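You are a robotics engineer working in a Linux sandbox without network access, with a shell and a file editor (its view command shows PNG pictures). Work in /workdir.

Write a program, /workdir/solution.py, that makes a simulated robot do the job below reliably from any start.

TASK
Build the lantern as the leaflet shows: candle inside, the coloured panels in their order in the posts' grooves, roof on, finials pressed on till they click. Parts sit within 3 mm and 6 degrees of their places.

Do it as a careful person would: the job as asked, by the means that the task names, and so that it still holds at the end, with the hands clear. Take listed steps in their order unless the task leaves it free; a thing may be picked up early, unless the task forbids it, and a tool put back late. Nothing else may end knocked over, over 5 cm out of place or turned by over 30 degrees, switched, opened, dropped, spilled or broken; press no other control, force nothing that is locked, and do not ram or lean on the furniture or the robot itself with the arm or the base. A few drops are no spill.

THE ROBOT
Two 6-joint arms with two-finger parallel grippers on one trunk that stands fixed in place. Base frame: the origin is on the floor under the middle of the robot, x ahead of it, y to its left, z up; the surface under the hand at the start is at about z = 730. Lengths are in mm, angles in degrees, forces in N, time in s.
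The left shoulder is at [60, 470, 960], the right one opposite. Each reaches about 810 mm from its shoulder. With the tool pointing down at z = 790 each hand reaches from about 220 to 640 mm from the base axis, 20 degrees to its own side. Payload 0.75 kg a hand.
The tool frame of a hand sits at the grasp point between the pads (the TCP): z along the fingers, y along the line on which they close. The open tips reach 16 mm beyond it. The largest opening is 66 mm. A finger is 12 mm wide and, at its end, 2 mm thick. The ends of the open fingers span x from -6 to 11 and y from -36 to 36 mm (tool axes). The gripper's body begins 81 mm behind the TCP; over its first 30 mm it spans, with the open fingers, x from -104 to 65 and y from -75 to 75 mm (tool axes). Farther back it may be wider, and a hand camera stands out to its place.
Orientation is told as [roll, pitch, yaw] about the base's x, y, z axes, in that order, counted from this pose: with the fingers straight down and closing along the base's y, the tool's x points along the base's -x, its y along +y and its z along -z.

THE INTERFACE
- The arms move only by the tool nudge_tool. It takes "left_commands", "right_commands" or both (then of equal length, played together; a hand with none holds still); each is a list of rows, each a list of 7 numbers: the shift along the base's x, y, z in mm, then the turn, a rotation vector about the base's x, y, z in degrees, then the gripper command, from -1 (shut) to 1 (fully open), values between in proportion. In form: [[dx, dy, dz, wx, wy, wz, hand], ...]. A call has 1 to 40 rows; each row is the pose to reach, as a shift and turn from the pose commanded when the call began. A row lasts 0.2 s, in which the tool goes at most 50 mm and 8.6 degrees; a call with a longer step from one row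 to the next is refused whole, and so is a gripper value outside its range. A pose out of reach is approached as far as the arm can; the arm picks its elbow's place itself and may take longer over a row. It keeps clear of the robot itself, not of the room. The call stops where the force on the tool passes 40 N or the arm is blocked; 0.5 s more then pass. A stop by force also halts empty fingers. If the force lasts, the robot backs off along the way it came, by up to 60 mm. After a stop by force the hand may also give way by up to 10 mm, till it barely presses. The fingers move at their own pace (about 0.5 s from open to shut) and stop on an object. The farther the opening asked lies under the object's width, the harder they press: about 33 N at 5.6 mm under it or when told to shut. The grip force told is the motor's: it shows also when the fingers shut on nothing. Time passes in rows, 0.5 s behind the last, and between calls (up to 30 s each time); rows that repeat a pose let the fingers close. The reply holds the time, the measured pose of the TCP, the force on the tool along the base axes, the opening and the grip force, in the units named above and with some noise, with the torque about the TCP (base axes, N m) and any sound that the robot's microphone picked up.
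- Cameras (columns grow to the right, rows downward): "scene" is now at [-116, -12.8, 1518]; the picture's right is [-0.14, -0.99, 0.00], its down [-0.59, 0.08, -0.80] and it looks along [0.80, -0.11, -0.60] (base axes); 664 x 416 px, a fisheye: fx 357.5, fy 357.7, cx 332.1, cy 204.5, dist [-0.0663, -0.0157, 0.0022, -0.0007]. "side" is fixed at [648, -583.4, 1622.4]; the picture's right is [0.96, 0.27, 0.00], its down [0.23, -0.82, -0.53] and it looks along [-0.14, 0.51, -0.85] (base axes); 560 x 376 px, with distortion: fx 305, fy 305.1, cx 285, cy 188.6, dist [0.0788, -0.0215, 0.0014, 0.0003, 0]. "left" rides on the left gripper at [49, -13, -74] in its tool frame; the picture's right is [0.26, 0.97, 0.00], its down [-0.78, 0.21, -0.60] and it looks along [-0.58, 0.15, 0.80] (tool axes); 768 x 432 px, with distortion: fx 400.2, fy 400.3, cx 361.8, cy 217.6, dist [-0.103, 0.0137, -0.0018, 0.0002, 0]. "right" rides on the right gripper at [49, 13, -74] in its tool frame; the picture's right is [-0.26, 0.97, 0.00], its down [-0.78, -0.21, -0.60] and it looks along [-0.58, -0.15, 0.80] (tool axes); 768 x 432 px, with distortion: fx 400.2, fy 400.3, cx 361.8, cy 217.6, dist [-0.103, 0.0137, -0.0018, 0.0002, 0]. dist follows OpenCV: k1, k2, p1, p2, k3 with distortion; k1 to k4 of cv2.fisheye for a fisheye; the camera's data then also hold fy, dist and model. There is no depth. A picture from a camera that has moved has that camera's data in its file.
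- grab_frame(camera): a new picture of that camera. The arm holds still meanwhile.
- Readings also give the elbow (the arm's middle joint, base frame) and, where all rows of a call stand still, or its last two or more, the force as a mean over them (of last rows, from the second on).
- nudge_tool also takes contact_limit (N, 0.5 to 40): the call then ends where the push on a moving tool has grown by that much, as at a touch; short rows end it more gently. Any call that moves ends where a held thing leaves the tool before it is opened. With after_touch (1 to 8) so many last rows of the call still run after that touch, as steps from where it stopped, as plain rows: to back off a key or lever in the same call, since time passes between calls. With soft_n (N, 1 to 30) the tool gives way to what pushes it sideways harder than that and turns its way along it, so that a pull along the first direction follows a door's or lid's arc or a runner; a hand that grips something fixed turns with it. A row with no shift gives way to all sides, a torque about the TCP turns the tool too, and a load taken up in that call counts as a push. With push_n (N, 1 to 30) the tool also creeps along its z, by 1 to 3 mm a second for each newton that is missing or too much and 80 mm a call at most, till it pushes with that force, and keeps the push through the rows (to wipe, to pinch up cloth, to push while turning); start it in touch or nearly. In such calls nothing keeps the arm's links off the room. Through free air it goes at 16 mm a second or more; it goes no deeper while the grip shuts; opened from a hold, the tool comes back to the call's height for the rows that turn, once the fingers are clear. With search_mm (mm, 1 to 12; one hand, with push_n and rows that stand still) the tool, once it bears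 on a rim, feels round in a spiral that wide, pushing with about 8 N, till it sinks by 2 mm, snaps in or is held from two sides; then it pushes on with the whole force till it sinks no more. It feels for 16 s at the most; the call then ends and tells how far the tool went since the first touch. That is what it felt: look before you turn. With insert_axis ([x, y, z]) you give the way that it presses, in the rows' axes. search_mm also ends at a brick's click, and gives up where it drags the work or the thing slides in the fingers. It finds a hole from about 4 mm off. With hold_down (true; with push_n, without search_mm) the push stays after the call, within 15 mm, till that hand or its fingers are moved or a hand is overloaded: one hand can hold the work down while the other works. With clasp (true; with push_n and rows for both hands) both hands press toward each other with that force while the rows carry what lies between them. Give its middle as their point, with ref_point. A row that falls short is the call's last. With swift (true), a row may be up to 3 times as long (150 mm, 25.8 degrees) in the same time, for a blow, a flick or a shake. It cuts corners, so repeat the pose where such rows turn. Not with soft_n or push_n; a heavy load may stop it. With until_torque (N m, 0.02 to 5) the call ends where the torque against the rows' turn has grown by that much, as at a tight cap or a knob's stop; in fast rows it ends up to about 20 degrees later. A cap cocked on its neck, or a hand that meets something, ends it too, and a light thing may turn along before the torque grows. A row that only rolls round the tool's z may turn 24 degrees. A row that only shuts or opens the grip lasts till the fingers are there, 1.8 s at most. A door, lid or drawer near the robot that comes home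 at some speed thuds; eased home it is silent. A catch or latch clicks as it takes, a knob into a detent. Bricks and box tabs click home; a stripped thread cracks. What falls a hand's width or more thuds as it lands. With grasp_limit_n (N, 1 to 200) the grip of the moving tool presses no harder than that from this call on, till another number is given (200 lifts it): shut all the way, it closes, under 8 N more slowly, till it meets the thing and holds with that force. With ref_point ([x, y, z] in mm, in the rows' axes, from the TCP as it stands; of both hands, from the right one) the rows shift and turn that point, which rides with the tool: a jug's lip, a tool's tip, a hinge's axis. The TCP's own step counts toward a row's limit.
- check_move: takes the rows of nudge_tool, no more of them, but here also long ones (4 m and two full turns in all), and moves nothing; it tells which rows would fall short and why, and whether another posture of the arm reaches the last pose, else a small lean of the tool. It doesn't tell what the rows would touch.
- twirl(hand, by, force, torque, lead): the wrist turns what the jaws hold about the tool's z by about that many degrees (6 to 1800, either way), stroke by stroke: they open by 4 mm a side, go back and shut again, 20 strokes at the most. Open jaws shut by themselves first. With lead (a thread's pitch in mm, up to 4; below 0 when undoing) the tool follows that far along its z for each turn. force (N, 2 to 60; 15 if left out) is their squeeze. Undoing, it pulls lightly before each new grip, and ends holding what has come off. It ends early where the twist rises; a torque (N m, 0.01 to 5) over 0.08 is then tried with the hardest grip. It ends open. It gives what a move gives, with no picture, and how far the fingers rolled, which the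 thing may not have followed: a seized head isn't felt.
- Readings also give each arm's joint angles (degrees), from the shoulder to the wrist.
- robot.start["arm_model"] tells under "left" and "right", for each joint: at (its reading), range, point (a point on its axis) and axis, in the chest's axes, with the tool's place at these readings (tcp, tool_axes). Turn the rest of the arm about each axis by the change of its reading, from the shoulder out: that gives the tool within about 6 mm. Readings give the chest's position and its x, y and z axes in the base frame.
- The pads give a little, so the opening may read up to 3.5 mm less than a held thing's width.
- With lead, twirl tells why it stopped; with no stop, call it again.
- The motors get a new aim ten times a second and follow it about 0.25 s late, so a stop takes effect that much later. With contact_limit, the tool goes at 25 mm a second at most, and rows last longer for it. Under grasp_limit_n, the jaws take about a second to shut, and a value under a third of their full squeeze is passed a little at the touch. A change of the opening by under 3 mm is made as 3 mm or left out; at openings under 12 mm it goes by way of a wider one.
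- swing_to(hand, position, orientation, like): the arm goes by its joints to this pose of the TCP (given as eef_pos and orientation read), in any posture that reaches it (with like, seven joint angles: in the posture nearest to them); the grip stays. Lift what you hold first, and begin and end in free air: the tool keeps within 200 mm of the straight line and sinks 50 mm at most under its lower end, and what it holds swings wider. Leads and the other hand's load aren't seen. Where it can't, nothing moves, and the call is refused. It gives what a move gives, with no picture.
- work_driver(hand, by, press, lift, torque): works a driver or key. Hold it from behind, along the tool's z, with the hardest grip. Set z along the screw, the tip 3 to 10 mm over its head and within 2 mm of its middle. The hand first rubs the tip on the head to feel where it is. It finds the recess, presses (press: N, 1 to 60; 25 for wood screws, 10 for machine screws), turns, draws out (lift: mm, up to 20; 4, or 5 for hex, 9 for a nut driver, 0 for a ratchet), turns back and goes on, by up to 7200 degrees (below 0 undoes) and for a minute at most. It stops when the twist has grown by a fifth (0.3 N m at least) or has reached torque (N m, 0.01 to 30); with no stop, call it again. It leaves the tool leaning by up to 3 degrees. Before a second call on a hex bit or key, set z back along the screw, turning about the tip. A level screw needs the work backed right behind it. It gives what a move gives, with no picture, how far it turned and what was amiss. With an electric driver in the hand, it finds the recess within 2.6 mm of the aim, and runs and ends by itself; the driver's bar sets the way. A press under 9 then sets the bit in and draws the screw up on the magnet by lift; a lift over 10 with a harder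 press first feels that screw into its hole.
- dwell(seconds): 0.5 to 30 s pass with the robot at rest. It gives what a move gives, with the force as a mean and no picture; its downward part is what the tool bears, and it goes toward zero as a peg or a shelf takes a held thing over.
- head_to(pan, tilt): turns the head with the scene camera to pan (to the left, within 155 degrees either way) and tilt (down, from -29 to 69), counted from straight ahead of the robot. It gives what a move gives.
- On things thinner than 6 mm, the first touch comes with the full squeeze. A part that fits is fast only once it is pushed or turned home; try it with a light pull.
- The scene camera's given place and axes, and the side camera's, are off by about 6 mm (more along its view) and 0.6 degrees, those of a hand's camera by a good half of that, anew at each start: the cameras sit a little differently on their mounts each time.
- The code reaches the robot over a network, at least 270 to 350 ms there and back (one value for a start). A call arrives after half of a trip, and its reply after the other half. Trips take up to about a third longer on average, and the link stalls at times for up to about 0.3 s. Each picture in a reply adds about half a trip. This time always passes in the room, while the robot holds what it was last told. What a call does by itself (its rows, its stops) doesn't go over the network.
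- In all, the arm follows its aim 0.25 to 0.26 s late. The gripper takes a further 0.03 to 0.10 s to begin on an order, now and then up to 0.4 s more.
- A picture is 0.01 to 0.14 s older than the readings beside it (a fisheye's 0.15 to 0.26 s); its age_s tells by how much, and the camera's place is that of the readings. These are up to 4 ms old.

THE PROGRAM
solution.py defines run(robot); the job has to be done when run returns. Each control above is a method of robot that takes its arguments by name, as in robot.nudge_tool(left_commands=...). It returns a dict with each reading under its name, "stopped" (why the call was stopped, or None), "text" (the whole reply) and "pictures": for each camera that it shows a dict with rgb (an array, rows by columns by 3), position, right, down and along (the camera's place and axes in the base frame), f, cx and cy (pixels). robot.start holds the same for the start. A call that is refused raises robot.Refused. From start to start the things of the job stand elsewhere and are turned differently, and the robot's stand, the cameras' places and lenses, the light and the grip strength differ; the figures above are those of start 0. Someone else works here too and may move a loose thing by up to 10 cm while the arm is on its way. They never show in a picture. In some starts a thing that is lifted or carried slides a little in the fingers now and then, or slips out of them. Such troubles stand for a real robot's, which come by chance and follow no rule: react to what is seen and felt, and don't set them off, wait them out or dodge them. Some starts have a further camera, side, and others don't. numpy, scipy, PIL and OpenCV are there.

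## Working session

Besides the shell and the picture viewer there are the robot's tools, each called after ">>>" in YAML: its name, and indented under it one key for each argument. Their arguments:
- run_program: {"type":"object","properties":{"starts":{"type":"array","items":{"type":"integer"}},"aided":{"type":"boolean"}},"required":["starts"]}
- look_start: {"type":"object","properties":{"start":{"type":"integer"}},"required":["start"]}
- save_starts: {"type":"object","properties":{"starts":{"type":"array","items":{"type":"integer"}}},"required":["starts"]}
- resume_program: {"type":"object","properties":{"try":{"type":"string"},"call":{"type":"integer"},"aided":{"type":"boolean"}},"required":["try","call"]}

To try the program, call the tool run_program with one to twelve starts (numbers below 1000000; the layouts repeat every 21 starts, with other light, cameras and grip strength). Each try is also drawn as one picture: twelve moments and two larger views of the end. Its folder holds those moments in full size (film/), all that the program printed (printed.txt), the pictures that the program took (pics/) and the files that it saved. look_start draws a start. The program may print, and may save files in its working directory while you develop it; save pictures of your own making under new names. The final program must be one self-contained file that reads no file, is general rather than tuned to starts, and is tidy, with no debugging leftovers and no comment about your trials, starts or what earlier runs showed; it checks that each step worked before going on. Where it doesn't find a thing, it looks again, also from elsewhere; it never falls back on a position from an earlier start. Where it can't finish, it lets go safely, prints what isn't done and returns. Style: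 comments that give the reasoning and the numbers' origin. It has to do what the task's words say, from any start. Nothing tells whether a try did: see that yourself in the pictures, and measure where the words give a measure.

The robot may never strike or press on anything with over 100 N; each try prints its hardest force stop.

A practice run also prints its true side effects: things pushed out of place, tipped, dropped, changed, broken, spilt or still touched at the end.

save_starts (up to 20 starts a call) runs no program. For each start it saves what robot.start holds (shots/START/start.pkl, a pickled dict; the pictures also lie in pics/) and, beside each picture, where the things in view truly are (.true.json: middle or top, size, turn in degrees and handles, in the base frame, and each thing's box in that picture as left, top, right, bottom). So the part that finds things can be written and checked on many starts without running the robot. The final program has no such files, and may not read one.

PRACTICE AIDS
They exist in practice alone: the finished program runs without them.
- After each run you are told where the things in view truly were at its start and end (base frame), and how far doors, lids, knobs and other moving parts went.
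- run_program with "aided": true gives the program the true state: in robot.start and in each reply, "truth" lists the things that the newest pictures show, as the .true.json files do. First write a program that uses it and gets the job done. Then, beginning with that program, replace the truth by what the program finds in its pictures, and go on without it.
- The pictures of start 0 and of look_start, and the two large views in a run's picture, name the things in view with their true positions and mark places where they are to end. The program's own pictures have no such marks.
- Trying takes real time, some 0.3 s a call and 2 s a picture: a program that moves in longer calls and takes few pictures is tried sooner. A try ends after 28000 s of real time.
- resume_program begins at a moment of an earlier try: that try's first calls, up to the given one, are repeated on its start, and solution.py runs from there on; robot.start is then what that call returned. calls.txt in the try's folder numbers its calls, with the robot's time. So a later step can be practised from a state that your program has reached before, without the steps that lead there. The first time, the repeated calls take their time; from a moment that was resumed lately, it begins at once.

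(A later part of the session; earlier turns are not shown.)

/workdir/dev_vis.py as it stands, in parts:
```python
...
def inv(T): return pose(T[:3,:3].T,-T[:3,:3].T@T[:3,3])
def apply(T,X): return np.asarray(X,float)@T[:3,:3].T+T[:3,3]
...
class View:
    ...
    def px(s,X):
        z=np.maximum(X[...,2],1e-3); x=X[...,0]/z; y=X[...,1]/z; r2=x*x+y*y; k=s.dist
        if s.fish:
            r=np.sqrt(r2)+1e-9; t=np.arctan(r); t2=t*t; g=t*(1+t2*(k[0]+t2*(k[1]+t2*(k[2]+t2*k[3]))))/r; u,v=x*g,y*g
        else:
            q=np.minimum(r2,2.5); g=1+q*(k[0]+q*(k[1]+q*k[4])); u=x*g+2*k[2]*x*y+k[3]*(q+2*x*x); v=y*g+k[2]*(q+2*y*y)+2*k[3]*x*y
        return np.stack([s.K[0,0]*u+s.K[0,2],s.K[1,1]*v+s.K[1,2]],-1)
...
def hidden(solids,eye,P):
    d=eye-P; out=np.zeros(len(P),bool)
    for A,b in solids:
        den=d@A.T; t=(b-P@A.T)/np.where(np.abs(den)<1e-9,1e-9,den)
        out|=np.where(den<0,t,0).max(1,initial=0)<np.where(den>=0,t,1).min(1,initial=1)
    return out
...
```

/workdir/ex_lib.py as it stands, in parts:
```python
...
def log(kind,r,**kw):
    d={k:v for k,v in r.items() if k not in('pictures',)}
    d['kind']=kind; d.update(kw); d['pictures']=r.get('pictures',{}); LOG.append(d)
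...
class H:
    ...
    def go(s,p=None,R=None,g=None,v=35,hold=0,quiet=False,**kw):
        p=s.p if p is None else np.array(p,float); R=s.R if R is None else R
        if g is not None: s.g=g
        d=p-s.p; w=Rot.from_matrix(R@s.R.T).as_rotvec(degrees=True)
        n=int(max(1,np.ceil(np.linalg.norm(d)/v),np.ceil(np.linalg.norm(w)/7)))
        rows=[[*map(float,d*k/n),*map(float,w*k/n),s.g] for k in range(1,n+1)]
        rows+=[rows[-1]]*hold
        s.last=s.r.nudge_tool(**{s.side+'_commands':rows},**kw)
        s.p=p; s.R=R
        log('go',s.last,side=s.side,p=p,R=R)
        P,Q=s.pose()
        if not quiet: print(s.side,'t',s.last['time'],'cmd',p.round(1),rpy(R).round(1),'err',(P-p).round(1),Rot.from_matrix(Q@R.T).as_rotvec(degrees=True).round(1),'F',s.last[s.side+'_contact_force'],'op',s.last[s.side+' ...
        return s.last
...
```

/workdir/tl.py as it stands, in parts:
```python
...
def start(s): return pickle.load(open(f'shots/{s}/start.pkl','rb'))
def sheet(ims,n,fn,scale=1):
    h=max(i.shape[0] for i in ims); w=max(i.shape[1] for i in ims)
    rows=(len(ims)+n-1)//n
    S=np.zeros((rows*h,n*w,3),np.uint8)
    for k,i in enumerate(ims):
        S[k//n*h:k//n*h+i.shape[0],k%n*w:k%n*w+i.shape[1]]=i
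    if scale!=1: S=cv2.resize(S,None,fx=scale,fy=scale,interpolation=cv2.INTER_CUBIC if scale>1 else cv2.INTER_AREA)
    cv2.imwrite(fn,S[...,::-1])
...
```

View /workdir/v/a.png

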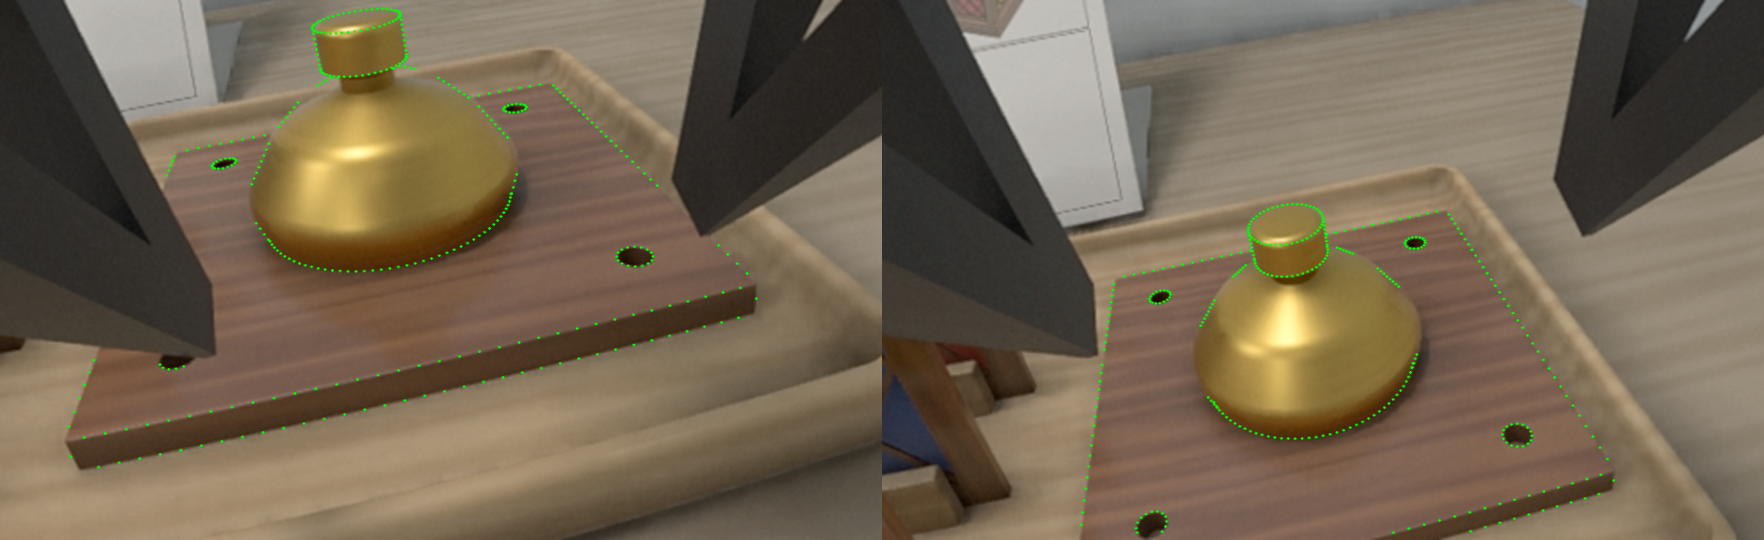

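View /workdir/v/b.png

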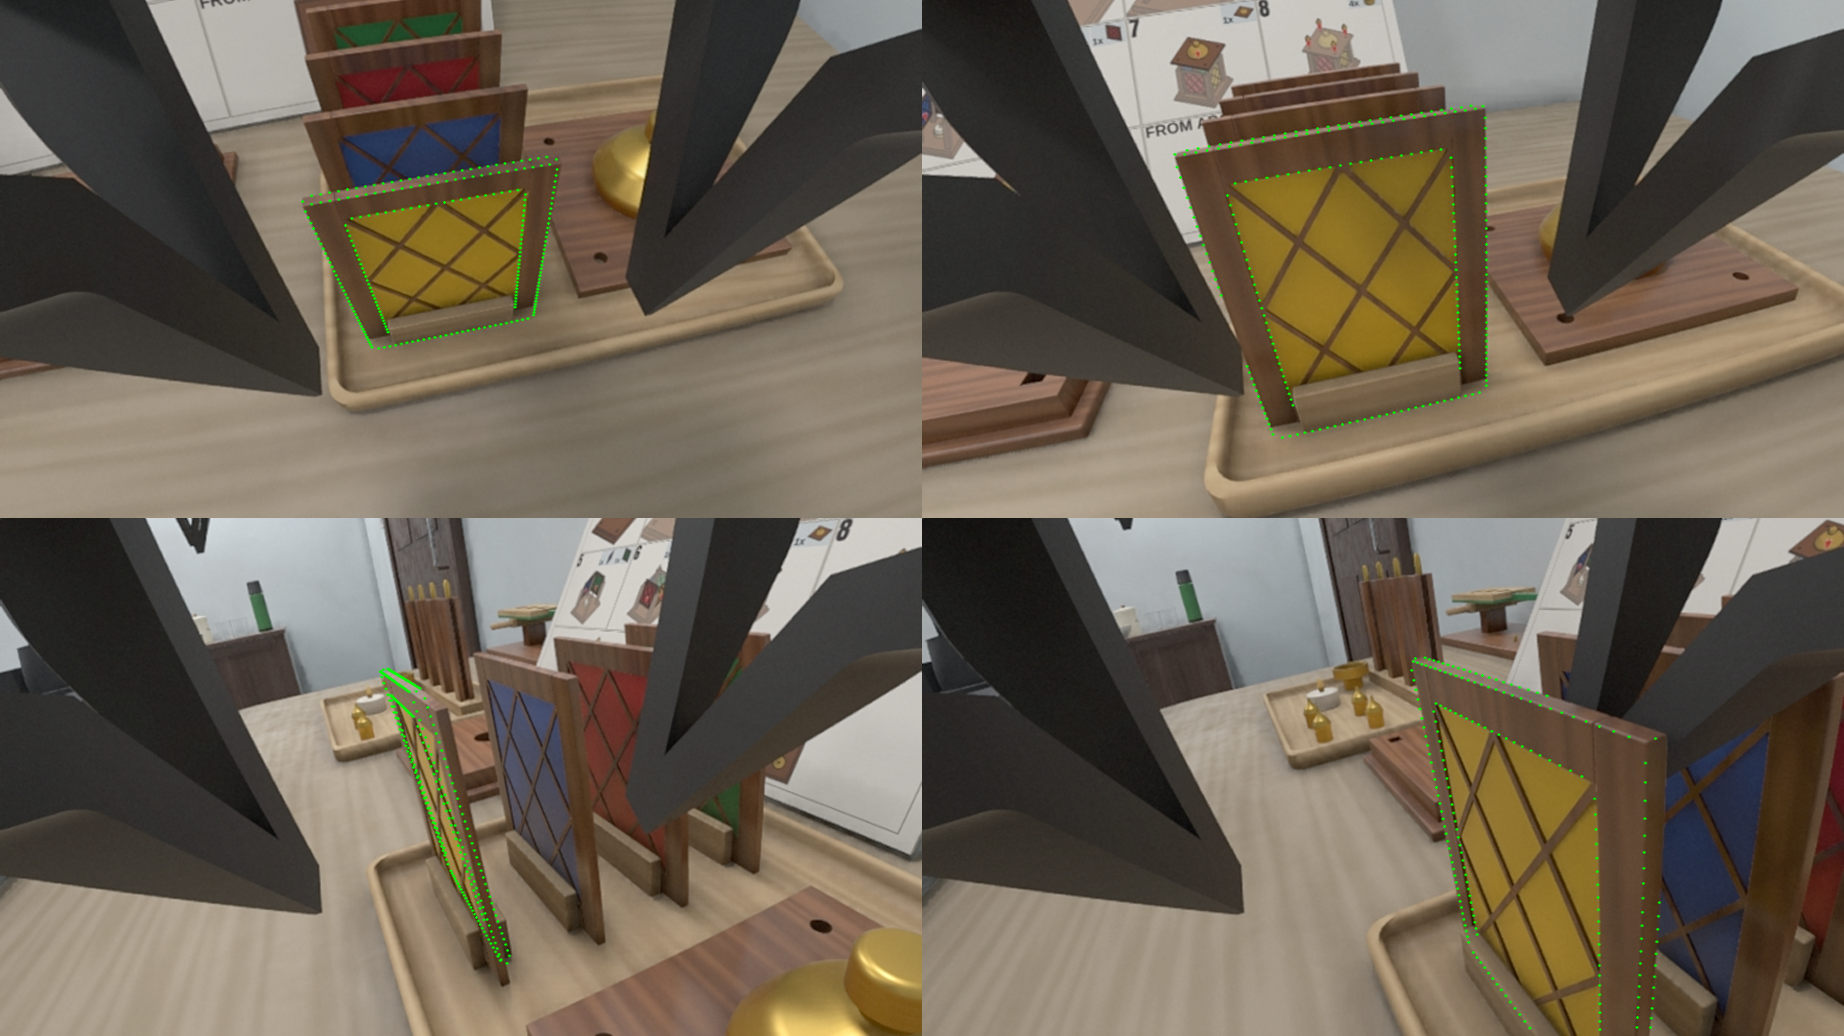

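```bash
cd /workdir
cat > q.py <<'E'
from tl import *
np.set_printoptions(suppress=True,linewidth=220,precision=2)
ims=[]
for s in range(0,40,2)[:20]:
    st=start(s); ims.append(st['pictures']['left' if s%4 else 'right']['rgb'][::-1,::-1])
sheet(ims,4,'v/a.png',.55)
E
python3 q.py
```

```text
(no output)
```

View /workdir/v/a.png

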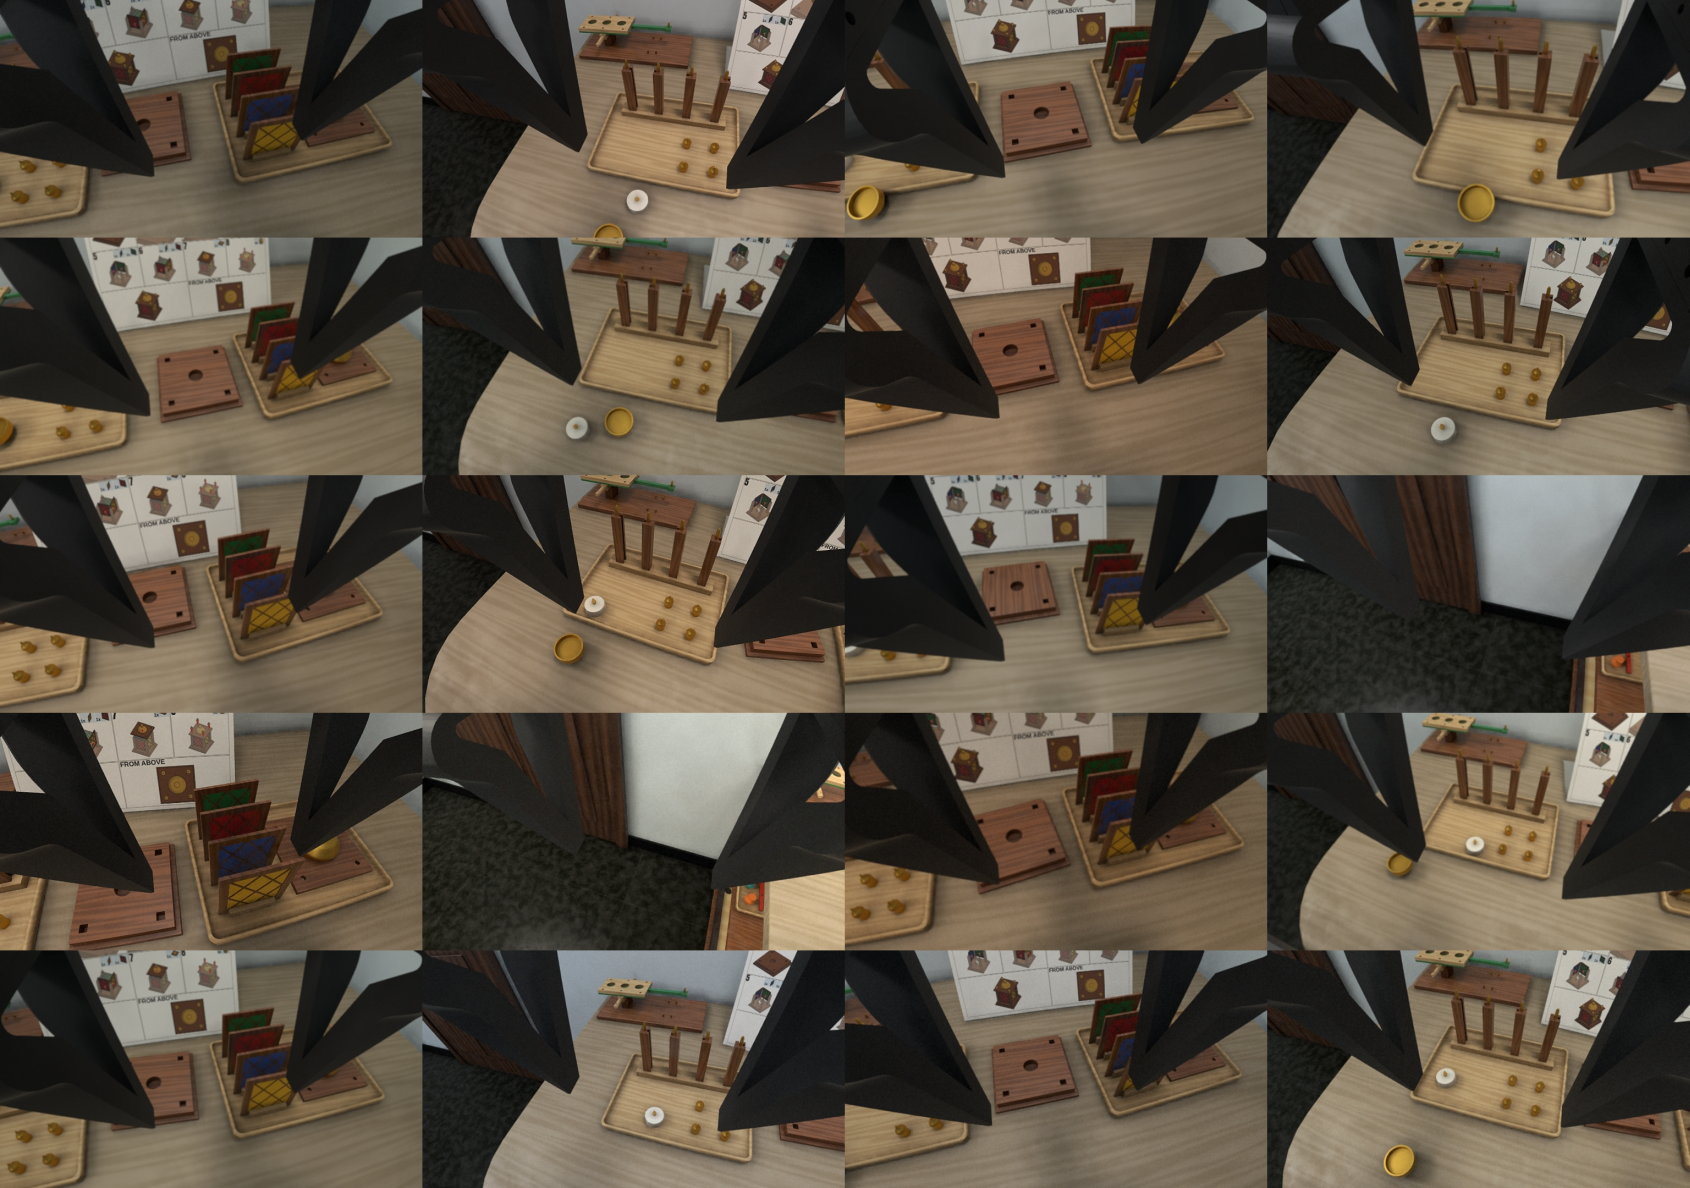

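```bash
cd /workdir && cat > q.py <<'E'
from tl import *
from dev_vis import *
np.set_printoptions(suppress=True,linewidth=220,precision=2)
for s in range(40):
    st=start(s)
    for side in('left','right'):
        p=np.array(st[side+'_eef_pos']); o=st[side+'_orientation']
        if np.abs(o).max()>12 or abs(abs(p[1])-170)>90 or p[2]<930 or st[side+'_opening']<60: print(s,side,p,o,st[side+'_joint angles'],st[side+'_opening'])
print(np.array([start(s)['chest position'] for s in range(40)]).std(0),np.array([start(s)['chest axes'] for s in range(40)]).std(0).max())
print(np.array([start(s)['arm_model']['left']['point'][1] for s in range(40)]).std(0))
rows={}
for s in range(40):
    st=start(s); v=View(st['pictures']['scene']); C=inv(v.T); L=np.log(cv2.GaussianBlur(v.rgb.astype(np.float32),(0,0),.6)+4)
    def col(X):
        uv=v.px(apply(C,X)).reshape(-1,2).round().astype(int); ok=(uv[:,0]>0)&(uv[:,0]<664)&(uv[:,1]>0)&(uv[:,1]<416); uv=uv[ok]
        c=L[uv[:,1],uv[:,0]]; return np.c_[c.mean(1),c[:,0]-c[:,1],c[:,1]-c[:,2]]
    g=np.mgrid[280:400:10,-300:100:10,730:731].reshape(3,-1).T; t=col(g)
    if len(t)>50: t=np.median(t,0); rows.setdefault('table',[]).append(t)
for k,r in rows.items(): r=np.array(r); print(k,r.mean(0),r.std(0),r.min(0),r.max(0))
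E
python3 q.py
```

```text
22 left [ 347.6  692.1 1037.1] [-1.3, 1.8, 0.1] [-37.6, 2.3, 0.0, 91.6, -0.1, 88.3, -37.6] 65.9
26 left [ 328.1  717.4 1063.7] [-1.4, 1.5, 0.1] [-42.7, 2.4, 0.0, 86.4, 0.0, 93.3, -42.6] 66.0
[0.11 0.11 0.1 ] 0.0001833030277982336
[0. 0. 0.]
table [4.7  0.11 0.2 ] [0.08 0.03 0.02] [4.47 0.04 0.14] [4.87 0.19 0.25]
```

```bash
mkdir -p /workdir/src /workdir/old && cd /workdir && cat > src/p1_geometry.py <<'E'
import itertools

import cv2
import numpy as np
from scipy.spatial import ConvexHull
from scipy.spatial.transform import Rotation


class Trouble(Exception):
    """A step did not work; the text says what was noticed."""


# ---------------------------------------------------------------------------
# Poses: 4 x 4 matrices in mm. Six-vectors hold a shift and a rotation vector.
# ---------------------------------------------------------------------------

DEG = np.pi / 180
norm = np.linalg.norm


def pose(R=None, p=(0, 0, 0)):
    T = np.eye(4)
    T[:3, 3] = p
    if R is not None:
        T[:3, :3] = R
    return T


def shift(x=0, y=0, z=0):
    return pose(None, (x, y, z))


def turn(x=0, y=0, z=0):
    return pose(cv2.Rodrigues(np.array([x, y, z], float) * DEG)[0])


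def inv(T):
    return pose(T[:3, :3].T, -T[:3, 3] @ T[:3, :3])


def apply(T, points):
    return np.asarray(points, float) @ T[:3, :3].T + T[:3, 3]


def rotvec(R):
    w = np.array([R[2, 1] - R[1, 2], R[0, 2] - R[2, 0], R[1, 0] - R[0, 1]]) / 2
    sin, cos = norm(w), (np.trace(R) - 1) / 2
    if cos < -0.9:
        return Rotation.from_matrix(R).as_rotvec(degrees=True)
    return w * np.arctan2(sin, cos) / max(sin, 1e-12) / DEG


def twist(x):
    T = turn(*x[3:6])
    T[:3, 3] = x[:3]
    return T


def untwist(T):
    return np.concatenate([T[:3, 3], rotvec(T[:3, :3])])


def moved(T, d):
    """T shifted along, and turned in place about, the robot's axes."""
    return pose(turn(*d[3:6])[:3, :3] @ T[:3, :3], T[:3, 3] + d[:3])


def offset(A, B):
    """The d for which moved(A, d) is B."""
    return np.concatenate([B[:3, 3] - A[:3, 3], rotvec(B[:3, :3] @ A[:3, :3].T)])


def unit(v):
    return np.asarray(v, float) / (norm(v) + 1e-12)


def heading(v):
    return np.arctan2(v[1], v[0]) / DEG


def tilt(T):
    return np.arccos(np.clip(T[2, 2], -1, 1)) / DEG


DOWN = np.diag([-1.0, 1, -1, 1])


def hand_pose(p, yaw, lean=0):
    """Fingers down at p, turned by yaw, their tips leaning away from the hand's camera."""
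    return shift(*p) @ turn(z=yaw) @ turn(y=-lean) @ DOWN


# ---------------------------------------------------------------------------
# Kinematics. The lengths and ranges are those of robot.start["arm_model"].
# ---------------------------------------------------------------------------

UPPER_ARM, FOREARM, HAND = np.array([59.55, 0, 300]), 300, 200
REACH = 596   # shoulder to wrist; 606 stretched, where small moves cost large joint turns
# Some degrees inside the joints' ranges, and off the straight wrist's singularity.
JOINT_LOW, JOINT_HIGH = np.array([-165, -95, 10, -130, 12, -165]), np.array([165, 66, 170, 130, 120, 165])


def shoulder(sign):
    return np.array([60, 470 * sign, 960.0])


def wrist(T):
    return T[:3, 3] - HAND * T[:3, 2]


def forward(q, sign):
    """The tool's pose at joint angles q, and the joints' places and axes."""
    R, p, places, axes = np.eye(3), shoulder(sign), [], []
    links = (0, 0, 0), UPPER_ARM, (0, 0, FOREARM), (0, 0, 0), (0, 0, HAND), (0, 0, 0)
    for angle, rolls, link in zip(q, (1, 0, 0, 1, 0, 1), links):
        axis = np.array([0, 0, -sign] if rolls else [0, 1, 0], float)
        places.append(p)
        axes.append(R @ axis)
        R = R @ cv2.Rodrigues(axis * angle * DEG)[0]
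        p = p + R @ link
    return pose(R, p), np.array(places), np.array(axes)


def jacobian(q, sign, point=None):
    """Shift of a point that rides with the tool, and the tool's turn, per degree of each joint."""
    T, places, axes = forward(q, sign)
    return np.vstack([np.cross(axes, (T[:3, 3] if point is None else point) - places).T * DEG, axes.T])


def inverse(T, sign):
    """Joint angles for a tool pose, elbow up; beyond reach, those of the stretched arm."""
    w = wrist(T) - shoulder(sign)
    upper, crank = norm(UPPER_ARM), np.arctan2(UPPER_ARM[0], UPPER_ARM[2])
    bend = np.arccos(np.clip((w @ w - upper ** 2 - FOREARM ** 2) / (2 * upper * FOREARM), -1, 1))
    lift = np.arctan2(norm(w[:2]), w[2]) - np.arctan2(FOREARM * np.sin(bend), upper + FOREARM * np.cos(bend))
    M = (turn(z=heading(w)) @ turn(y=(lift + bend) / DEG))[:3, :3].T @ T[:3, :3]
    return np.array([-sign * heading(w), (lift - crank) / DEG, (bend + crank) / DEG,
                     -sign * heading(M[:, 2]), tilt(M), -sign * heading((-M[2, 0], M[2, 1]))])


def reachable(T, sign, spare=0):
    q = inverse(T, sign)
    return norm(wrist(T) - shoulder(sign)) < REACH - spare and np.all((JOINT_LOW < q) & (q < JOINT_HIGH))


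E
cat > src/p2_shapes.py <<'E'
# ---------------------------------------------------------------------------
# Shapes. Sizes come from fitting these models to close pictures of the parts.
# ---------------------------------------------------------------------------

PALE, WOOD, BRASS, WHITE, BLACK, RED, GREEN, BLUE = range(8)


def between(a, b, step):
    """Evenly spaced values or points from a to b, half a step off both ends."""
    a, b = np.asarray(a, float), np.asarray(b, float)
    n = max(1, round(norm(b - a) / step))
    return a + np.multiply.outer((np.arange(n) + 0.5) / n, b - a)


def circle(n):
    a = np.arange(n) * 2 * np.pi / n
    return np.c_[np.cos(a), np.sin(a), np.zeros(n)]


def square(half, x=0, y=0):
    return [(x - half, y - half), (x + half, y - half), (x + half, y + half), (x - half, y + half)]


class Shape:
    """Edges to fit, convex solids that hide and collide, and coloured points on the skin."""

    def __init__(self, step=2.0):
        self.step = step
        self.edges, self.cones, self.solids = [], [], []
        self.skin, self.paint, self.corners = np.zeros((0, 3)), np.zeros(0, int), np.zeros((0, 3))

    def line(self, a, b):
        points = between(a, b, self.step)
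        self.edges.append((points, np.tile(unit(np.subtract(b, a)), (len(points), 1))))
        return self

    def loop(self, outline, z):
        for a, b in zip(outline, outline[1:] + outline[:1]):
            self.line((*a, z), (*b, z))
        return self

    def prism(self, outline, z0, z1):
        for corner in outline:
            self.line((*corner, z0), (*corner, z1))
        return self.loop(outline, z0).loop(outline, z1)

    def ring(self, r, z, x=0, y=0):
        for arc in np.split(circle(4 * max(3, round(1.5 * r / self.step))), 4):
            self.edges.append((r * arc + (x, y, z), np.cross((0, 0, 1), arc)))
        return self

    def solid(self, corners):
        self.solids.append(np.unique(ConvexHull(corners).equations.round(5), axis=0))
        self.corners = np.vstack([self.corners, corners])
        return self

    def coat(self, points, paint):
        self.skin = np.vstack([self.skin, points])
        self.paint = np.r_[self.paint, np.full(len(points), paint)]
        return self

    def box(self, xs, ys, zs, paint):
        spans = xs, ys, zs
        for k in range(3):
            rows = [span if j == k else between(*span, 4 * self.step) for j, span in enumerate(spans)]
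            self.coat(list(itertools.product(*rows)), paint)
        return self.solid(list(itertools.product(*spans)))

    def lathe(self, profile, paint, rings=()):
        """A body of revolution from (radius, height) pairs; those numbered in rings are sharp."""
        for (r0, z0), (r1, z1) in zip(profile, profile[1:]):
            for r, z in between((r0, z0), (r1, z1), 2.5 * self.step):
                self.coat(r * circle(max(4, round(2.5 * r / self.step))) + (0, 0, z), paint)
            if z1 != z0:
                self.cones.append((r0, z0, r1, z1))
                self.solid(np.vstack([r0 * circle(20) + (0, 0, z0), r1 * circle(20) + (0, 0, z1)]))
        for k in rings:
            self.ring(*profile[k])
        return self

    def outline(self, eye):
        """Points on the edges and on the round bodies' contours as seen from eye,
        with their directions and the number of the edge that each belongs to."""
        edges = list(self.edges)
        for r0, z0, r1, z1 in self.cones:
            cos = (r0 + (r1 - r0) * (eye[2] - z0) / (z1 - z0)) / (norm(eye[:2]) + 1e-9)
            for side in (1, -1) if abs(cos) < 1 else ():
                a = heading(eye) * DEG + side * np.arccos(cos)
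                ends = [np.array([r * np.cos(a), r * np.sin(a), z]) for r, z in ((r0, z0), (r1, z1))]
                points = between(*ends, self.step)
                edges.append((points, np.tile(unit(ends[1] - ends[0]), (len(points), 1))))
        points, directions = zip(*edges)
        return np.vstack(points), np.vstack(directions), np.repeat(np.arange(len(edges)), [len(p) for p in points])

    def hides(self, eye, points):
        """Whether the line from each point to the eye passes through a solid."""
        out, rays = np.zeros(len(points), bool), eye - points
        for planes in self.solids:
            slope = rays @ planes[:, :3].T
            # The solids are shrunk a little, so that they don't hide their own edges.
            t = -(points @ planes[:, :3].T + planes[:, 3] + 0.15) / np.where(slope == 0, 1e-9, slope)
            out |= np.where(slope < 0, t, 0).max(1, initial=0) < np.where(slope >= 0, t, 1).min(1, initial=1)
        return out

    def distance(self, points):
        """How far the nearest of the points lies outside the solids (a lower bound)."""
        return min((points @ s[:, :3].T + s[:, 3]).max(1).min(initial=1e3) for s in self.solids)


BASE_TOP = 22         # the base's upper face above its underside
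PITCH = 50            # sockets, pins and the roof's holes lie this far from the middle, both ways
TENON = 13            # a post's tenon; the post's frame sits at its shoulder
POST_TOP = 114.5      # the shoulder to the face that bears the roof
PIN_TOP = 134
PANEL_HALF, PANEL_TOP = 45, 113
ROOF_PLATE = 8


def base_shape():
    shape = Shape(3).prism(square(74), 0, 8).prism(square(67.2), 8, BASE_TOP).ring(14, BASE_TOP)
    shape.box((-74, 74), (-74, 74), (0, 8), WOOD).box((-67.2, 67.2), (-67.2, 67.2), (8, BASE_TOP), WOOD)
    shape.step = 2
    for x, y in square(PITCH):
        shape.loop(square(5.5, x, y), BASE_TOP)
    return shape


def holder_shape():
    shape = Shape(2).lathe([(11.7, 0), (13, 4), (13, 17.6)], BRASS, [0])
    return shape.lathe([(24, 17.6), (24, 30.7), (0, 30.7)], BRASS, [0, 1]).ring(21.3, 30.7)


def candle_shape():
    shape = Shape(2).lathe([(19, 0), (19, 18), (6, 18)], WHITE, [0, 1])
    return shape.lathe([(2.4, 18), (4.5, 24.4), (0.7, 36)], BRASS)


def post_shape():
    """Its two grooves face +x and +y."""
    g, d = 2.9, 4.5
    shape = Shape(2.5).prism([(-9, -9), (9, -9), (9, -g), (d, -g), (d, g), (9, g), (9, 9),
                              (g, 9), (g, d), (-g, d), (-g, 9), (-9, 9)], 0, POST_TOP)
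    for xs, ys in ((-9, d), (-9, d)), ((-9, 9), (-9, -g)), ((-9, -g), (-9, 9)), ((g, 9), (g, 9)):
        shape.box(xs, ys, (0, POST_TOP), WOOD)
    shape.step = 1.5
    return shape.lathe([(3, POST_TOP), (3, PIN_TOP - 4), (1.4, PIN_TOP)], BRASS, [0, 2])


def panel_shape(paint):
    """Its width runs along x."""
    w, frame = PANEL_HALF, 11
    shape = Shape(2.5).prism([(-w, -2), (w, -2), (w, 2), (-w, 2)], 0, PANEL_TOP)
    for xs, zs, colour in (((-w, frame - w), (0, PANEL_TOP), WOOD), ((w - frame, w), (0, PANEL_TOP), WOOD),
                           ((-w, w), (PANEL_TOP - frame, PANEL_TOP), WOOD), ((-w, w), (0, frame), WOOD),
                           ((frame - w, w - frame), (frame, PANEL_TOP - frame), paint)):
        shape.box(xs, (-2, 2), zs, colour)
    for y in -2, 2:
        pane = [(frame - w, y, frame), (w - frame, y, frame), (w - frame, y, PANEL_TOP - frame), (frame - w, y, PANEL_TOP - frame)]
        for a, b in zip(pane, pane[1:] + pane[:1]):
            shape.line(a, b)
    return shape


def roof_shape():
    shape = Shape(3).prism(square(69), 0, ROOF_PLATE).box((-69, 69), (-69, 69), (0, ROOF_PLATE), WOOD)
    shape.lathe([(33.7, ROOF_PLATE), (36.7, 17), (27.5, 31), (18, 40), (7.2, 45), (7.2, 48)], BRASS, [0])
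    shape.step = 1.5
    for x, y in square(PITCH):
        shape.ring(4, ROOF_PLATE, x, y).ring(4, 0, x, y)
    return shape.lathe([(11, 48), (11, 59.5), (0, 59.5)], BRASS, [0, 1])


def finial_shape():
    return Shape(1.3).lathe([(7.8, 0), (7.8, 10), (9, 16), (7, 20.3), (2.3, 25.4), (1, 31)], BRASS, [0])


def finger_edges(opening):
    """The edges of both fingers that their own camera sees, in the tool's frame."""
    shape = Shape(1.2)
    for s in 1, -1:
        y = s * (opening / 2 + 0.4)
        shape.line((7.5, y, 17), (-2.5, y, 17)).line((-2.5, y, 17), (-14.7, y + s * 3.25, -19))
        shape.line((7.5, y + s * 2.5, 17), (12.2, y + s * 11.3, -5))
    return shape


def hand_shape(opening):
    """Fingers, gripper and wrist in the tool's frame."""
    shape = Shape(3)
    for s in 1, -1:
        y = opening / 2
        shape.solid([(x, s * (y + v), z) for xs, vs, z in (((-3.5, 8.5), (-0.5, 3.5), 18), ((-32, 26), (0, 36), -60))
                     for x in xs for v in vs])
        shape.solid([(x, s * (y + v), z) for x in (-25, 25) for v in (0, 45) for z in (-38, -85)])
    shape.box((-104, 65), (-75, 75), (-130, -81), BLACK)
    return shape


E
cat > src/p3_vision.py <<'E'
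# ---------------------------------------------------------------------------
# Pictures
# ---------------------------------------------------------------------------

# Brightness and two colour differences; the latter are stressed because shading leaves them alone.
CHANNELS = np.array([[1 / 3, 1 / 3, 1 / 3], [2, -2, 0], [0, 1.5, -1.5]], np.float32)
EDGE_NOISE = 0.3   # px: the error of a whole edge's place, however many points lie on it


class View:
    """One picture with its lens."""

    def __init__(self, picture):
        self.rgb = picture["rgb"]
        self.size = np.array(self.rgb.shape[1::-1])
        self.focal = np.array([picture["f"], picture.get("fy", picture["f"])])
        self.centre = np.array([picture["cx"], picture["cy"]])
        self.dist, self.fisheye = np.array(picture["dist"], float), picture["model"] == "fisheye"
        axes = np.stack([picture["right"], picture["down"], picture["along"]], 1)
        self.told = pose(Rotation.from_matrix(axes).as_matrix(), picture["position"])
        smooth = cv2.GaussianBlur(self.rgb.astype(np.float32), (0, 0), 0.6)
        # The lens blurs light, not grey values, so edges lie right only with the gamma undone.
        self.light = 255 * (smooth / 255) ** 2.2
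        self.logs = np.log(smooth + 8) @ CHANNELS.T
        self.cover = []   # (shape, pose in the camera's frame) of all that may hide something
        self.ridges = {}

    def pixels(self, X):
        xy = X[..., :2] / np.maximum(X[..., 2:], 1e-3)
        r2, k = (xy ** 2).sum(-1, keepdims=True), self.dist
        if self.fisheye:
            r = np.sqrt(r2) + 1e-9
            t = np.arctan(r)
            xy = xy / r * t * (1 + t ** 2 * (k[0] + t ** 2 * (k[1] + t ** 2 * (k[2] + t ** 2 * k[3]))))
        else:
            r2 = np.minimum(r2, 2.5)   # the polynomial means nothing far outside the picture
            p = k[[3, 2]]
            xy = xy * (1 + r2 * (k[0] + r2 * (k[1] + r2 * k[4])) + 2 * np.clip(xy, -2, 2) @ p[:, None]) + r2 * p
        return xy * self.focal + self.centre

    def shows(self, shape, T, points):
        """Which points of a shape at T are inside the picture and not hidden."""
        X = apply(T, points)
        uv = self.pixels(X)
        ok = (X[:, 2] > 15) & (uv > 3).all(1) & (uv < self.size - 4).all(1)
        for other, where in [(shape, T)] + self.cover:
            ok[ok] = ~other.hides(inv(where)[:3, 3], apply(inv(where), X[ok]))
        return ok

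    def edges(self, shape, T):
        points, directions, number = shape.outline(inv(T)[:3, 3])
        ok = self.shows(shape, T, points)
        return points[ok], directions[ok], number[ok]

    def project(self, T, points, directions):
        """Edge points' pixels, the edges' normals there, and the pixels' change with a twist of T."""
        X = apply(T, points)
        uv = self.pixels(X)
        G = np.stack([self.pixels(X + 0.01 * T[:3, k]) - uv for k in range(3)], -1) * 100
        along = np.einsum("nij,nj->ni", G, directions)
        normals = along[:, ::-1] * (-1, 1) / (norm(along, axis=1, keepdims=True) + 1e-9)
        return uv, normals, np.concatenate([G, np.cross(points[:, None], G) * DEG], -1)

    def nearest_edges(self, uv, normals, reach):
        """How far along its normal each point has an edge of the picture, and how clear that is (0 to 1)."""
        d = np.arange(-reach - 2, reach + 2.01, 0.5)
        profile = 0
        for along in range(-2, 3):
            at = (uv + along * normals[:, ::-1] * (1, -1))[:, None] + d[:, None] * normals[:, None]
            profile += cv2.remap(self.light, at.astype(np.float32), None, cv2.INTER_LINEAR,
                                 borderMode=cv2.BORDER_REPLICATE) / 5
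        level = 2.2 * profile.mean(1, keepdims=True) + 6
        d, g = d[2:-2], norm((profile[:, 4:] - profile[:, :-4]) / level @ CHANNELS.T, axis=2)
        peak = np.zeros(g.shape, bool)
        peak[:, 1:-1] = (g[:, 1:-1] >= g[:, :-2]) & (g[:, 1:-1] > g[:, 2:])
        i = np.arange(len(g))
        k = np.argmax(peak * np.minimum(g, 0.5) * np.exp(-(d / reach) ** 2), 1).clip(1, len(d) - 2)
        a, b, c = g[i, k - 1], g[i, k], g[i, k + 1]
        clear = peak[i, k] * np.clip((b - 0.04) / 0.12, 0, 1)
        return np.where(clear > 0, d[k] + 0.25 * (a - c) / np.minimum(a - 2 * b + c, -1e-6), 0), clear

    def ridge_maps(self, blur):
        """Edge strength (0 to 1) for eight directions, widened by blur pixels."""
        if blur not in self.ridges:
            if blur:
                maps = [cv2.GaussianBlur(cv2.dilate(m, np.ones((blur + 1, blur + 1))), (0, 0), blur / 2)
                        for m in self.ridge_maps(0)]
            else:
                gx, gy = (cv2.Sobel(cv2.GaussianBlur(self.logs, (0, 0), 0.8), cv2.CV_32F, *o) / 4 for o in ((1, 0), (0, 1)))
                across = [norm(gx * np.float32(np.cos(a)) + gy * np.float32(np.sin(a)), axis=2) for a in np.arange(8) * np.pi / 8]
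                maps = [np.maximum(across[k] - across[k - 4], 0) for k in range(8)]
                maps = [m / (m + 0.1) for m in maps]
            self.ridges[blur] = np.array(maps)
        return self.ridges[blur]

    def sample(self, maps, layers, uv):
        u, v = (np.clip(np.rint(uv[..., k]).astype(int), 0, self.size[k] - 1) for k in (0, 1))
        return maps[layers, v, u]


def thinned(count, most):
    return np.linspace(0, count - 1, min(count, most)).astype(int)


def guesses(view, shape, T, spread):
    """A few poses near T (covariance spread) at which the outline lies on edges of the picture.

    Thousands are drawn, and the best bred on ever sharper edge maps."""
    points, directions, _ = view.edges(shape, T)
    some = thinned(len(points), 160)
    uv, normals, G = view.project(T, points[some], directions[some])
    layers = np.rint(np.arctan2(normals[:, 1], normals[:, 0]) * 8 / np.pi).astype(int) % 8
    root = np.linalg.cholesky(spread)
    _, sway, axes = np.linalg.svd(G.reshape(-1, 6) @ root / np.sqrt(len(uv)), full_matrices=False)
    if sway[0] < 0.7:
        return [T]
    root, dice = root @ axes.T, np.random.default_rng(0)
    moves = (G @ root).reshape(-1, 6).T.astype(np.float32)
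    z = 1.4 * dice.standard_normal((int(np.clip(60 * np.prod(1 + sway / 2), 1000, 16000)), 6))
    for blur in (8, 4, 2, 0)[0 if sway[0] > 15 else 1 if sway[0] > 4 else 2:]:
        at = uv + (z.astype(np.float32) @ moves).reshape(len(z), -1, 2)
        score = view.sample(view.ridge_maps(blur), layers, at).mean(1) - 0.002 * (z ** 2).sum(1)
        best, z = [], z[np.argsort(-score)[:1500]]
        while len(z) and len(best) < (40 if blur else 3):
            best.append(z[0])
            z = z[norm((z - z[0]) * sway, axis=1) > 1.5 + blur / 2]
        z = np.repeat(best, 100, 0) + dice.standard_normal((100 * len(best), 6)) * np.minimum(0.5 * blur / sway, 0.7)
    return [T @ twist(root @ z) for z in best]


def fit(view, shape, T, expected, spread):
    """Pull the outline at T onto the picture's edges, against the spring of the expected pose.

    Returns the pose, the information that the edges give on it, and the share of them found."""
    spring = np.linalg.inv(spread)
    for reach in 4, 3, 2, 1.5:
        points, directions, number = view.edges(shape, T)
        if len(points) < 10:
            return T, 0 * spring, 0.0
        uv, normals, G = view.project(T, points, directions)
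        J = np.einsum("ni,nij->nj", normals, G)
        gap, clear = view.nearest_edges(uv, normals, reach)
        # The points of one edge err together, so an edge counts as three at most.
        weight = clear / np.maximum(np.bincount(number)[number] / 3, 2) / EDGE_NOISE ** 2
        stretch, x = untwist(inv(expected) @ T), np.zeros(6)
        for width in reach, reach / 2, 0.8, 0.8:
            w = weight / (1 + ((gap - J @ x) / width) ** 2) ** 2
            information = J.T @ (J * w[:, None])
            x = np.linalg.solve(information + spring, J.T @ (w * gap) - spring @ stretch)
        T = T @ twist(x)
    return T, information, float(np.mean(np.minimum(2 * clear, 1) * (np.abs(gap - J @ x) < 0.9)))


def match(view, shape, expected, spread):
    """The best fit near the expected pose, and its distance from it in standard deviations."""
    fits = []
    for guess in guesses(view, shape, expected, spread):
        T, information, found = fit(view, shape, guess, expected, spread)
        x = untwist(inv(expected) @ T)
        fits.append((T, information, found, np.sqrt(x @ np.linalg.solve(spread, x))))
    return max(fits, key=lambda f: f[2] - 0.003 * f[3] ** 2)


E
cat > src/p4_belief.py <<'E'
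# ---------------------------------------------------------------------------
# What is believed about arms, cameras and parts: one Kalman filter over all
# their errors, so that every picture of a part also calibrates the arm.
# ---------------------------------------------------------------------------

class Belief:
    def __init__(self):
        self.x, self.P = np.zeros(0), np.zeros((0, 0))

    def add(self, sigmas):
        """New unknowns with these standard deviations; returns their numbers."""
        slots = len(self.x) + np.arange(len(sigmas))
        self.x, self.P = np.pad(self.x, (0, len(slots))), np.pad(self.P, (0, len(slots)))
        self.fade(slots, 0, sigmas)
        return slots

    def fade(self, slots, keep, sigmas):
        """Keep a share of what is known about the slots, and add fresh doubt."""
        self.x[slots] *= keep
        self.P[slots] *= keep
        self.P[:, slots] *= keep
        self.P[slots, slots] += np.square(sigmas)

    def relative(self, a, b):
        """The pose of frame b in frame a, its Jacobian over the unknowns, and its covariance."""
        T, J = inv(a.world()) @ b.world(), np.zeros((6, len(self.x)))
        for i in set(a.chain()) | set(b.chain()):
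            self.x[i] += 1e-3
            J[:, i] = untwist(inv(T) @ inv(a.world()) @ b.world()) * 1e3
            self.x[i] -= 1e-3
        return T, J, J @ self.P @ J.T + 1e-6 * np.eye(6)

    def update(self, J, spread, correction, information):
        """Take in a fit that moved a relative pose by correction."""
        PJ = self.P @ J.T
        self.x += PJ @ np.linalg.solve(spread, correction)
        self.P -= PJ @ np.linalg.solve(np.eye(6) + information @ spread, information) @ PJ.T
        self.P = (self.P + self.P.T) / 2


class Frame:
    """A pose on a parent frame (None: the robot's base frame), with an unknown error."""

    def __init__(self, belief, parent=None, nominal=None, sigmas=(0,) * 6):
        self.belief, self.parent = belief, parent
        self.nominal = np.eye(4) if nominal is None else nominal
        self.slots = belief.add(sigmas)

    def local(self):
        return self.nominal @ twist(self.belief.x[self.slots])

    def world(self):
        return self.parent.world() @ self.local() if self.parent else self.local()

    def chain(self):
        return [*self.slots, *(self.parent.chain() if self.parent else ())]

    def put(self, parent, local, sigmas):
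        """Start afresh from this pose on this parent."""
        self.parent, self.nominal = parent, local
        self.belief.fade(self.slots, 0, sigmas)

    def doubt(self, sigmas):
        self.belief.fade(self.slots, 1, sigmas)


class Part(Frame):
    def __init__(self, belief, name, shape):
        super().__init__(belief)
        self.name, self.shape, self.known = name, shape, False


# ---------------------------------------------------------------------------
# The arms
# ---------------------------------------------------------------------------

# Half the dead band that friction gives each joint, from slow sweeps to and fro.
# Taken a fifth too small, since too much makes corrections overshoot.
PLAY = np.array([0.14, 0.95, 0.2, 0.04, 0.1, 0.12])
# How the true pose differs from the one read: the joints' zeros, their flex under the
# hand's weight, a fixed rest, and a rest that wanders as the arm moves.
ZEROS, FLEX = (1.5, 1.5, 1.5, 4, 2, 3), (0, 0.3, 0.3, 0.5, 0.5, 0)
FIXED, WANDER = (3, 3, 3, 0.7, 0.7, 0.7), np.array([0.7, 0.7, 0.7, 0.2, 0.2, 0.2])
MOUNT = 3, 3, 3.5, 0.35, 0.35, 0.35   # a hand camera on its gripper, as the task gives it
OPEN = 66


class Arm(Frame):
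    def __init__(self, rig, side):
        super().__init__(rig.belief, sigmas=(*ZEROS, *FLEX, *FIXED, *WANDER))
        self.rig, self.side, self.sign = rig, side, 1 if side == "left" else -1
        self.q = None
        self.refresh()
        self.aim = self.q.copy()    # the joint angles last commanded
        self.lag = np.zeros(6)      # where each joint stands in its dead band
        self.grip = 1.0
        self.camera = Frame(rig.belief, self, inv(self.read) @ View(rig.reply["pictures"][side]).told, MOUNT)

    def refresh(self):
        reply, before = self.rig.reply, self.q
        R = Rotation.from_euler("xyz", reply[self.side + "_orientation"], degrees=True).as_matrix()
        self.read = pose(R, reply[self.side + "_eef_pos"]) @ DOWN
        self.opening, self.force = reply[self.side + "_opening"], np.array(reply[self.side + "_contact_force"])
        self.q = inverse(self.read, self.sign)
        self.levers = jacobian(self.q, self.sign)[2] / 10
        if before is not None:
            keep = np.exp(-norm(self.q - before) / 30)
            self.belief.fade(self.slots[18:], keep, WANDER * np.sqrt(1 - keep ** 2))

    def truly(self, q, levers):
        x = self.belief.x[self.slots]
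        return moved(forward(q + x[:6] + x[6:12] * levers, self.sign)[0], x[12:18] + x[18:])

    def local(self):
        return self.truly(self.q, self.levers)

    def to_read(self, goal):
        """The pose that will be read when the tool truly is at goal."""
        T = goal
        for _ in range(4):
            q = inverse(T, self.sign)
            T = forward(q, self.sign)[0] @ inv(self.truly(q, jacobian(q, self.sign)[2] / 10)) @ goal
        return T

    def send(self, aims, **options):
        """Command these poses in turn, in rows that keep under the limits of 50 mm and 8.6 degrees."""
        poses = [forward(self.aim, self.sign)[0]]
        for T in aims:
            last = poses[-1]
            d = offset(last, T)
            n = int(max(norm(d[:3]) / 45, norm(d[3:]) / 8)) + 1
            poses += [moved(last, d * (k + 1) / n) for k in range(n)]
        for k in range(0, len(poses) - 1, 40):
            rows = [[*map(float, offset(poses[k], T)), self.grip] for T in poses[k + 1:k + 41]]
            self.rig.call("nudge_tool", **{self.side + "_commands": rows}, **options)
            self.aim = inverse(poses[k + len(rows)], self.sign)
            if self.rig.reply["stopped"]:
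                self.aim, self.lag = self.q.copy(), np.zeros(6)
                return False
        return True

    def follow(self, goals, speed=35):
        """Go through these true poses, the wrist along straight lines, speed mm a row.

        Each joint's command leads by its dead band, and keeps the sag that it has now."""
        path, A = [self.q], self.read
        for B in map(self.to_read, goals):
            path += [inverse(T, self.sign) for T in tween(A, B, speed)]
            A = B
        sag, lag, aims = self.aim - self.q - self.lag, self.lag, []
        for k, (a, b) in enumerate(zip(path, path[1:])):
            lag = np.clip(lag + (b - a) / 0.1 * PLAY, -PLAY, PLAY)
            aims += [a + sag + lag] * (k == 0) + [b + sag + lag]
        if not self.send([forward(q, self.sign)[0] for q in aims + aims[-1:]]):
            raise Trouble(f"the {self.side} arm was stopped: {self.rig.reply['stopped']}")
        self.lag = lag

    def step(self, d):
        """Shift and turn the command by d, and keep track of the dead bands."""
        q, aim = self.q, self.aim
        if self.send([moved(forward(aim, self.sign)[0], d)]):
            went = self.q - q
            lag = np.clip(self.lag + self.aim - aim - went, -PLAY, PLAY)
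            self.lag = np.where(np.abs(went) > 0.25, np.sign(went) * PLAY, lag)

    def correct(self, error, point=None, slack=0.6):
        """One step that moves a point riding with the tool by error, a few mm or degrees.

        Turns come in jumps of half a degree, so the tool is only turned when it is off by slack."""
        J, at_point = jacobian(self.q, self.sign), jacobian(self.q, self.sign, point)
        for axes in 3, 6:
            d = np.zeros(6)
            for _ in range(150):
                push = self.lag + np.linalg.solve(J, d)
                rest = error - at_point @ (push - np.clip(push, -PLAY, PLAY))
                d[:axes] += 0.5 * rest[:axes]
            if norm(rest[3:]) < slack and norm(rest[:3]) < 0.3:
                break
        self.step(d)

    def settle(self, goal, within=1.0, slack=0.8, tip=np.eye(4), tries=5):
        """Correct by the readings till the frame tip of the tool is at goal."""
        for _ in range(tries):
            error = offset(self.world() @ tip, goal)
            if norm(error[:3]) < within and norm(error[3:]) < slack:
                return True
            self.correct(error, (self.read @ tip)[:3, 3], slack)
        return False

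    def open(self, width, **options):
        self.grip = float(np.clip(2 * width / OPEN - 1, -1, 1))
        self.send([forward(self.aim, self.sign)[0]] * 2, **options)


def tween(A, B, speed):
    """Tool poses after A up to B. The wrist goes straight, which keeps them in reach."""
    d, way = offset(A, B), wrist(B) - wrist(A)
    n = int(max(norm(d[:3]), norm(way), 6 * norm(d[3:])) / speed) + 1
    return [shift(*(wrist(A) + way * s)) @ pose((turn(*d[3:] * s) @ A)[:3, :3]) @ shift(z=HAND)
            for s in np.arange(1, n + 1) / n]


E
cat > src/p5_rig.py <<'E'
# ---------------------------------------------------------------------------
# The robot with what it knows
# ---------------------------------------------------------------------------

TABLE = 730


class Rig:
    def __init__(self, robot):
        self.robot, self.reply, self.belief = robot, robot.start, Belief()
        self.left, self.right = self.arms = [Arm(self, "left"), Arm(self, "right")]
        self.parts = []

    def call(self, control, **arguments):
        self.reply = getattr(self.robot, control)(**arguments)
        for arm in self.arms:
            arm.refresh()

    def picture(self, arm):
        view = View(self.robot.grab_frame(camera=arm.side)["pictures"][arm.side])
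        view.camera = arm.camera
        return view

    def bodies(self, but=()):
        """Shapes and frames of both hands and of all parts whose places are known."""
        hands = [(hand_shape(arm.opening), arm) for arm in self.arms]
        return [(s, f) for s, f in hands + [(p.shape, p) for p in self.parts if p.known] if f not in but]

    def see(self, view, frame, shape=None, least=0.45):
        """Fit a part in the picture and, if it is there, learn from it."""
        shape = shape or frame.shape
        expected, J, spread = self.belief.relative(view.camera, frame)
        eye = inv(view.camera.world())
        view.cover = [(s, eye @ f.world()) for s, f in self.bodies([frame])]
        if len(view.edges(shape, expected)[0]) < 15:
            return None
        T, information, found, surprise = match(view, shape, expected, spread)
        if found < least or surprise > 5:
            return False
        self.belief.update(J, spread, untwist(inv(expected) @ T), information)
        return True


E
mv ex_*.py m_*.py old/ 2>/dev/null; cp old/ex_lib.py .; ls
```

```text
dev_vis.py
err.pkl
ex_lib.py
kin.py
left.pkl
old
pics
q.py
runs
shots
solution.py
src
start0
tl.py
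v
```

```bash
cd /workdir && df -h . | tail -1; du -sh runs; ls runs/005_start21/pics | head -5; cat runs/005_start21/pics/$(ls runs/005_start21/pics | grep json | sed -n 6p) | head -c 700; echo; head -8 runs/005_start21/calls.txt | cut -c1-200
```

```text
/dev/vda        252G  2.0G   80G   3% /
368M	runs
000_left.json
000_left.png
000_right.json
000_right.png
000_scene.json
{"position": [231.6, 319.0, 951.4], "right": [-0.2503, 0.9669, 0.0494], "down": [0.8979, 0.2127, 0.3855], "along": [0.3622, 0.1407, -0.9214], "f": 400.2, "cx": 361.8, "cy": 217.6, "fy": 400.3, "dist": [-0.103, 0.0137, -0.0018, 0.0002, 0], "model": "radial", "age_s": 0.043}
1 1.9 s nudge_tool
2 3.9 s nudge_tool
3 6.2 s nudge_tool
4 6.5 s grab_frame
5 8.4 s nudge_tool
6 8.8 s grab_frame
7 10.8 s nudge_tool
8 11.1 s grab_frame
```

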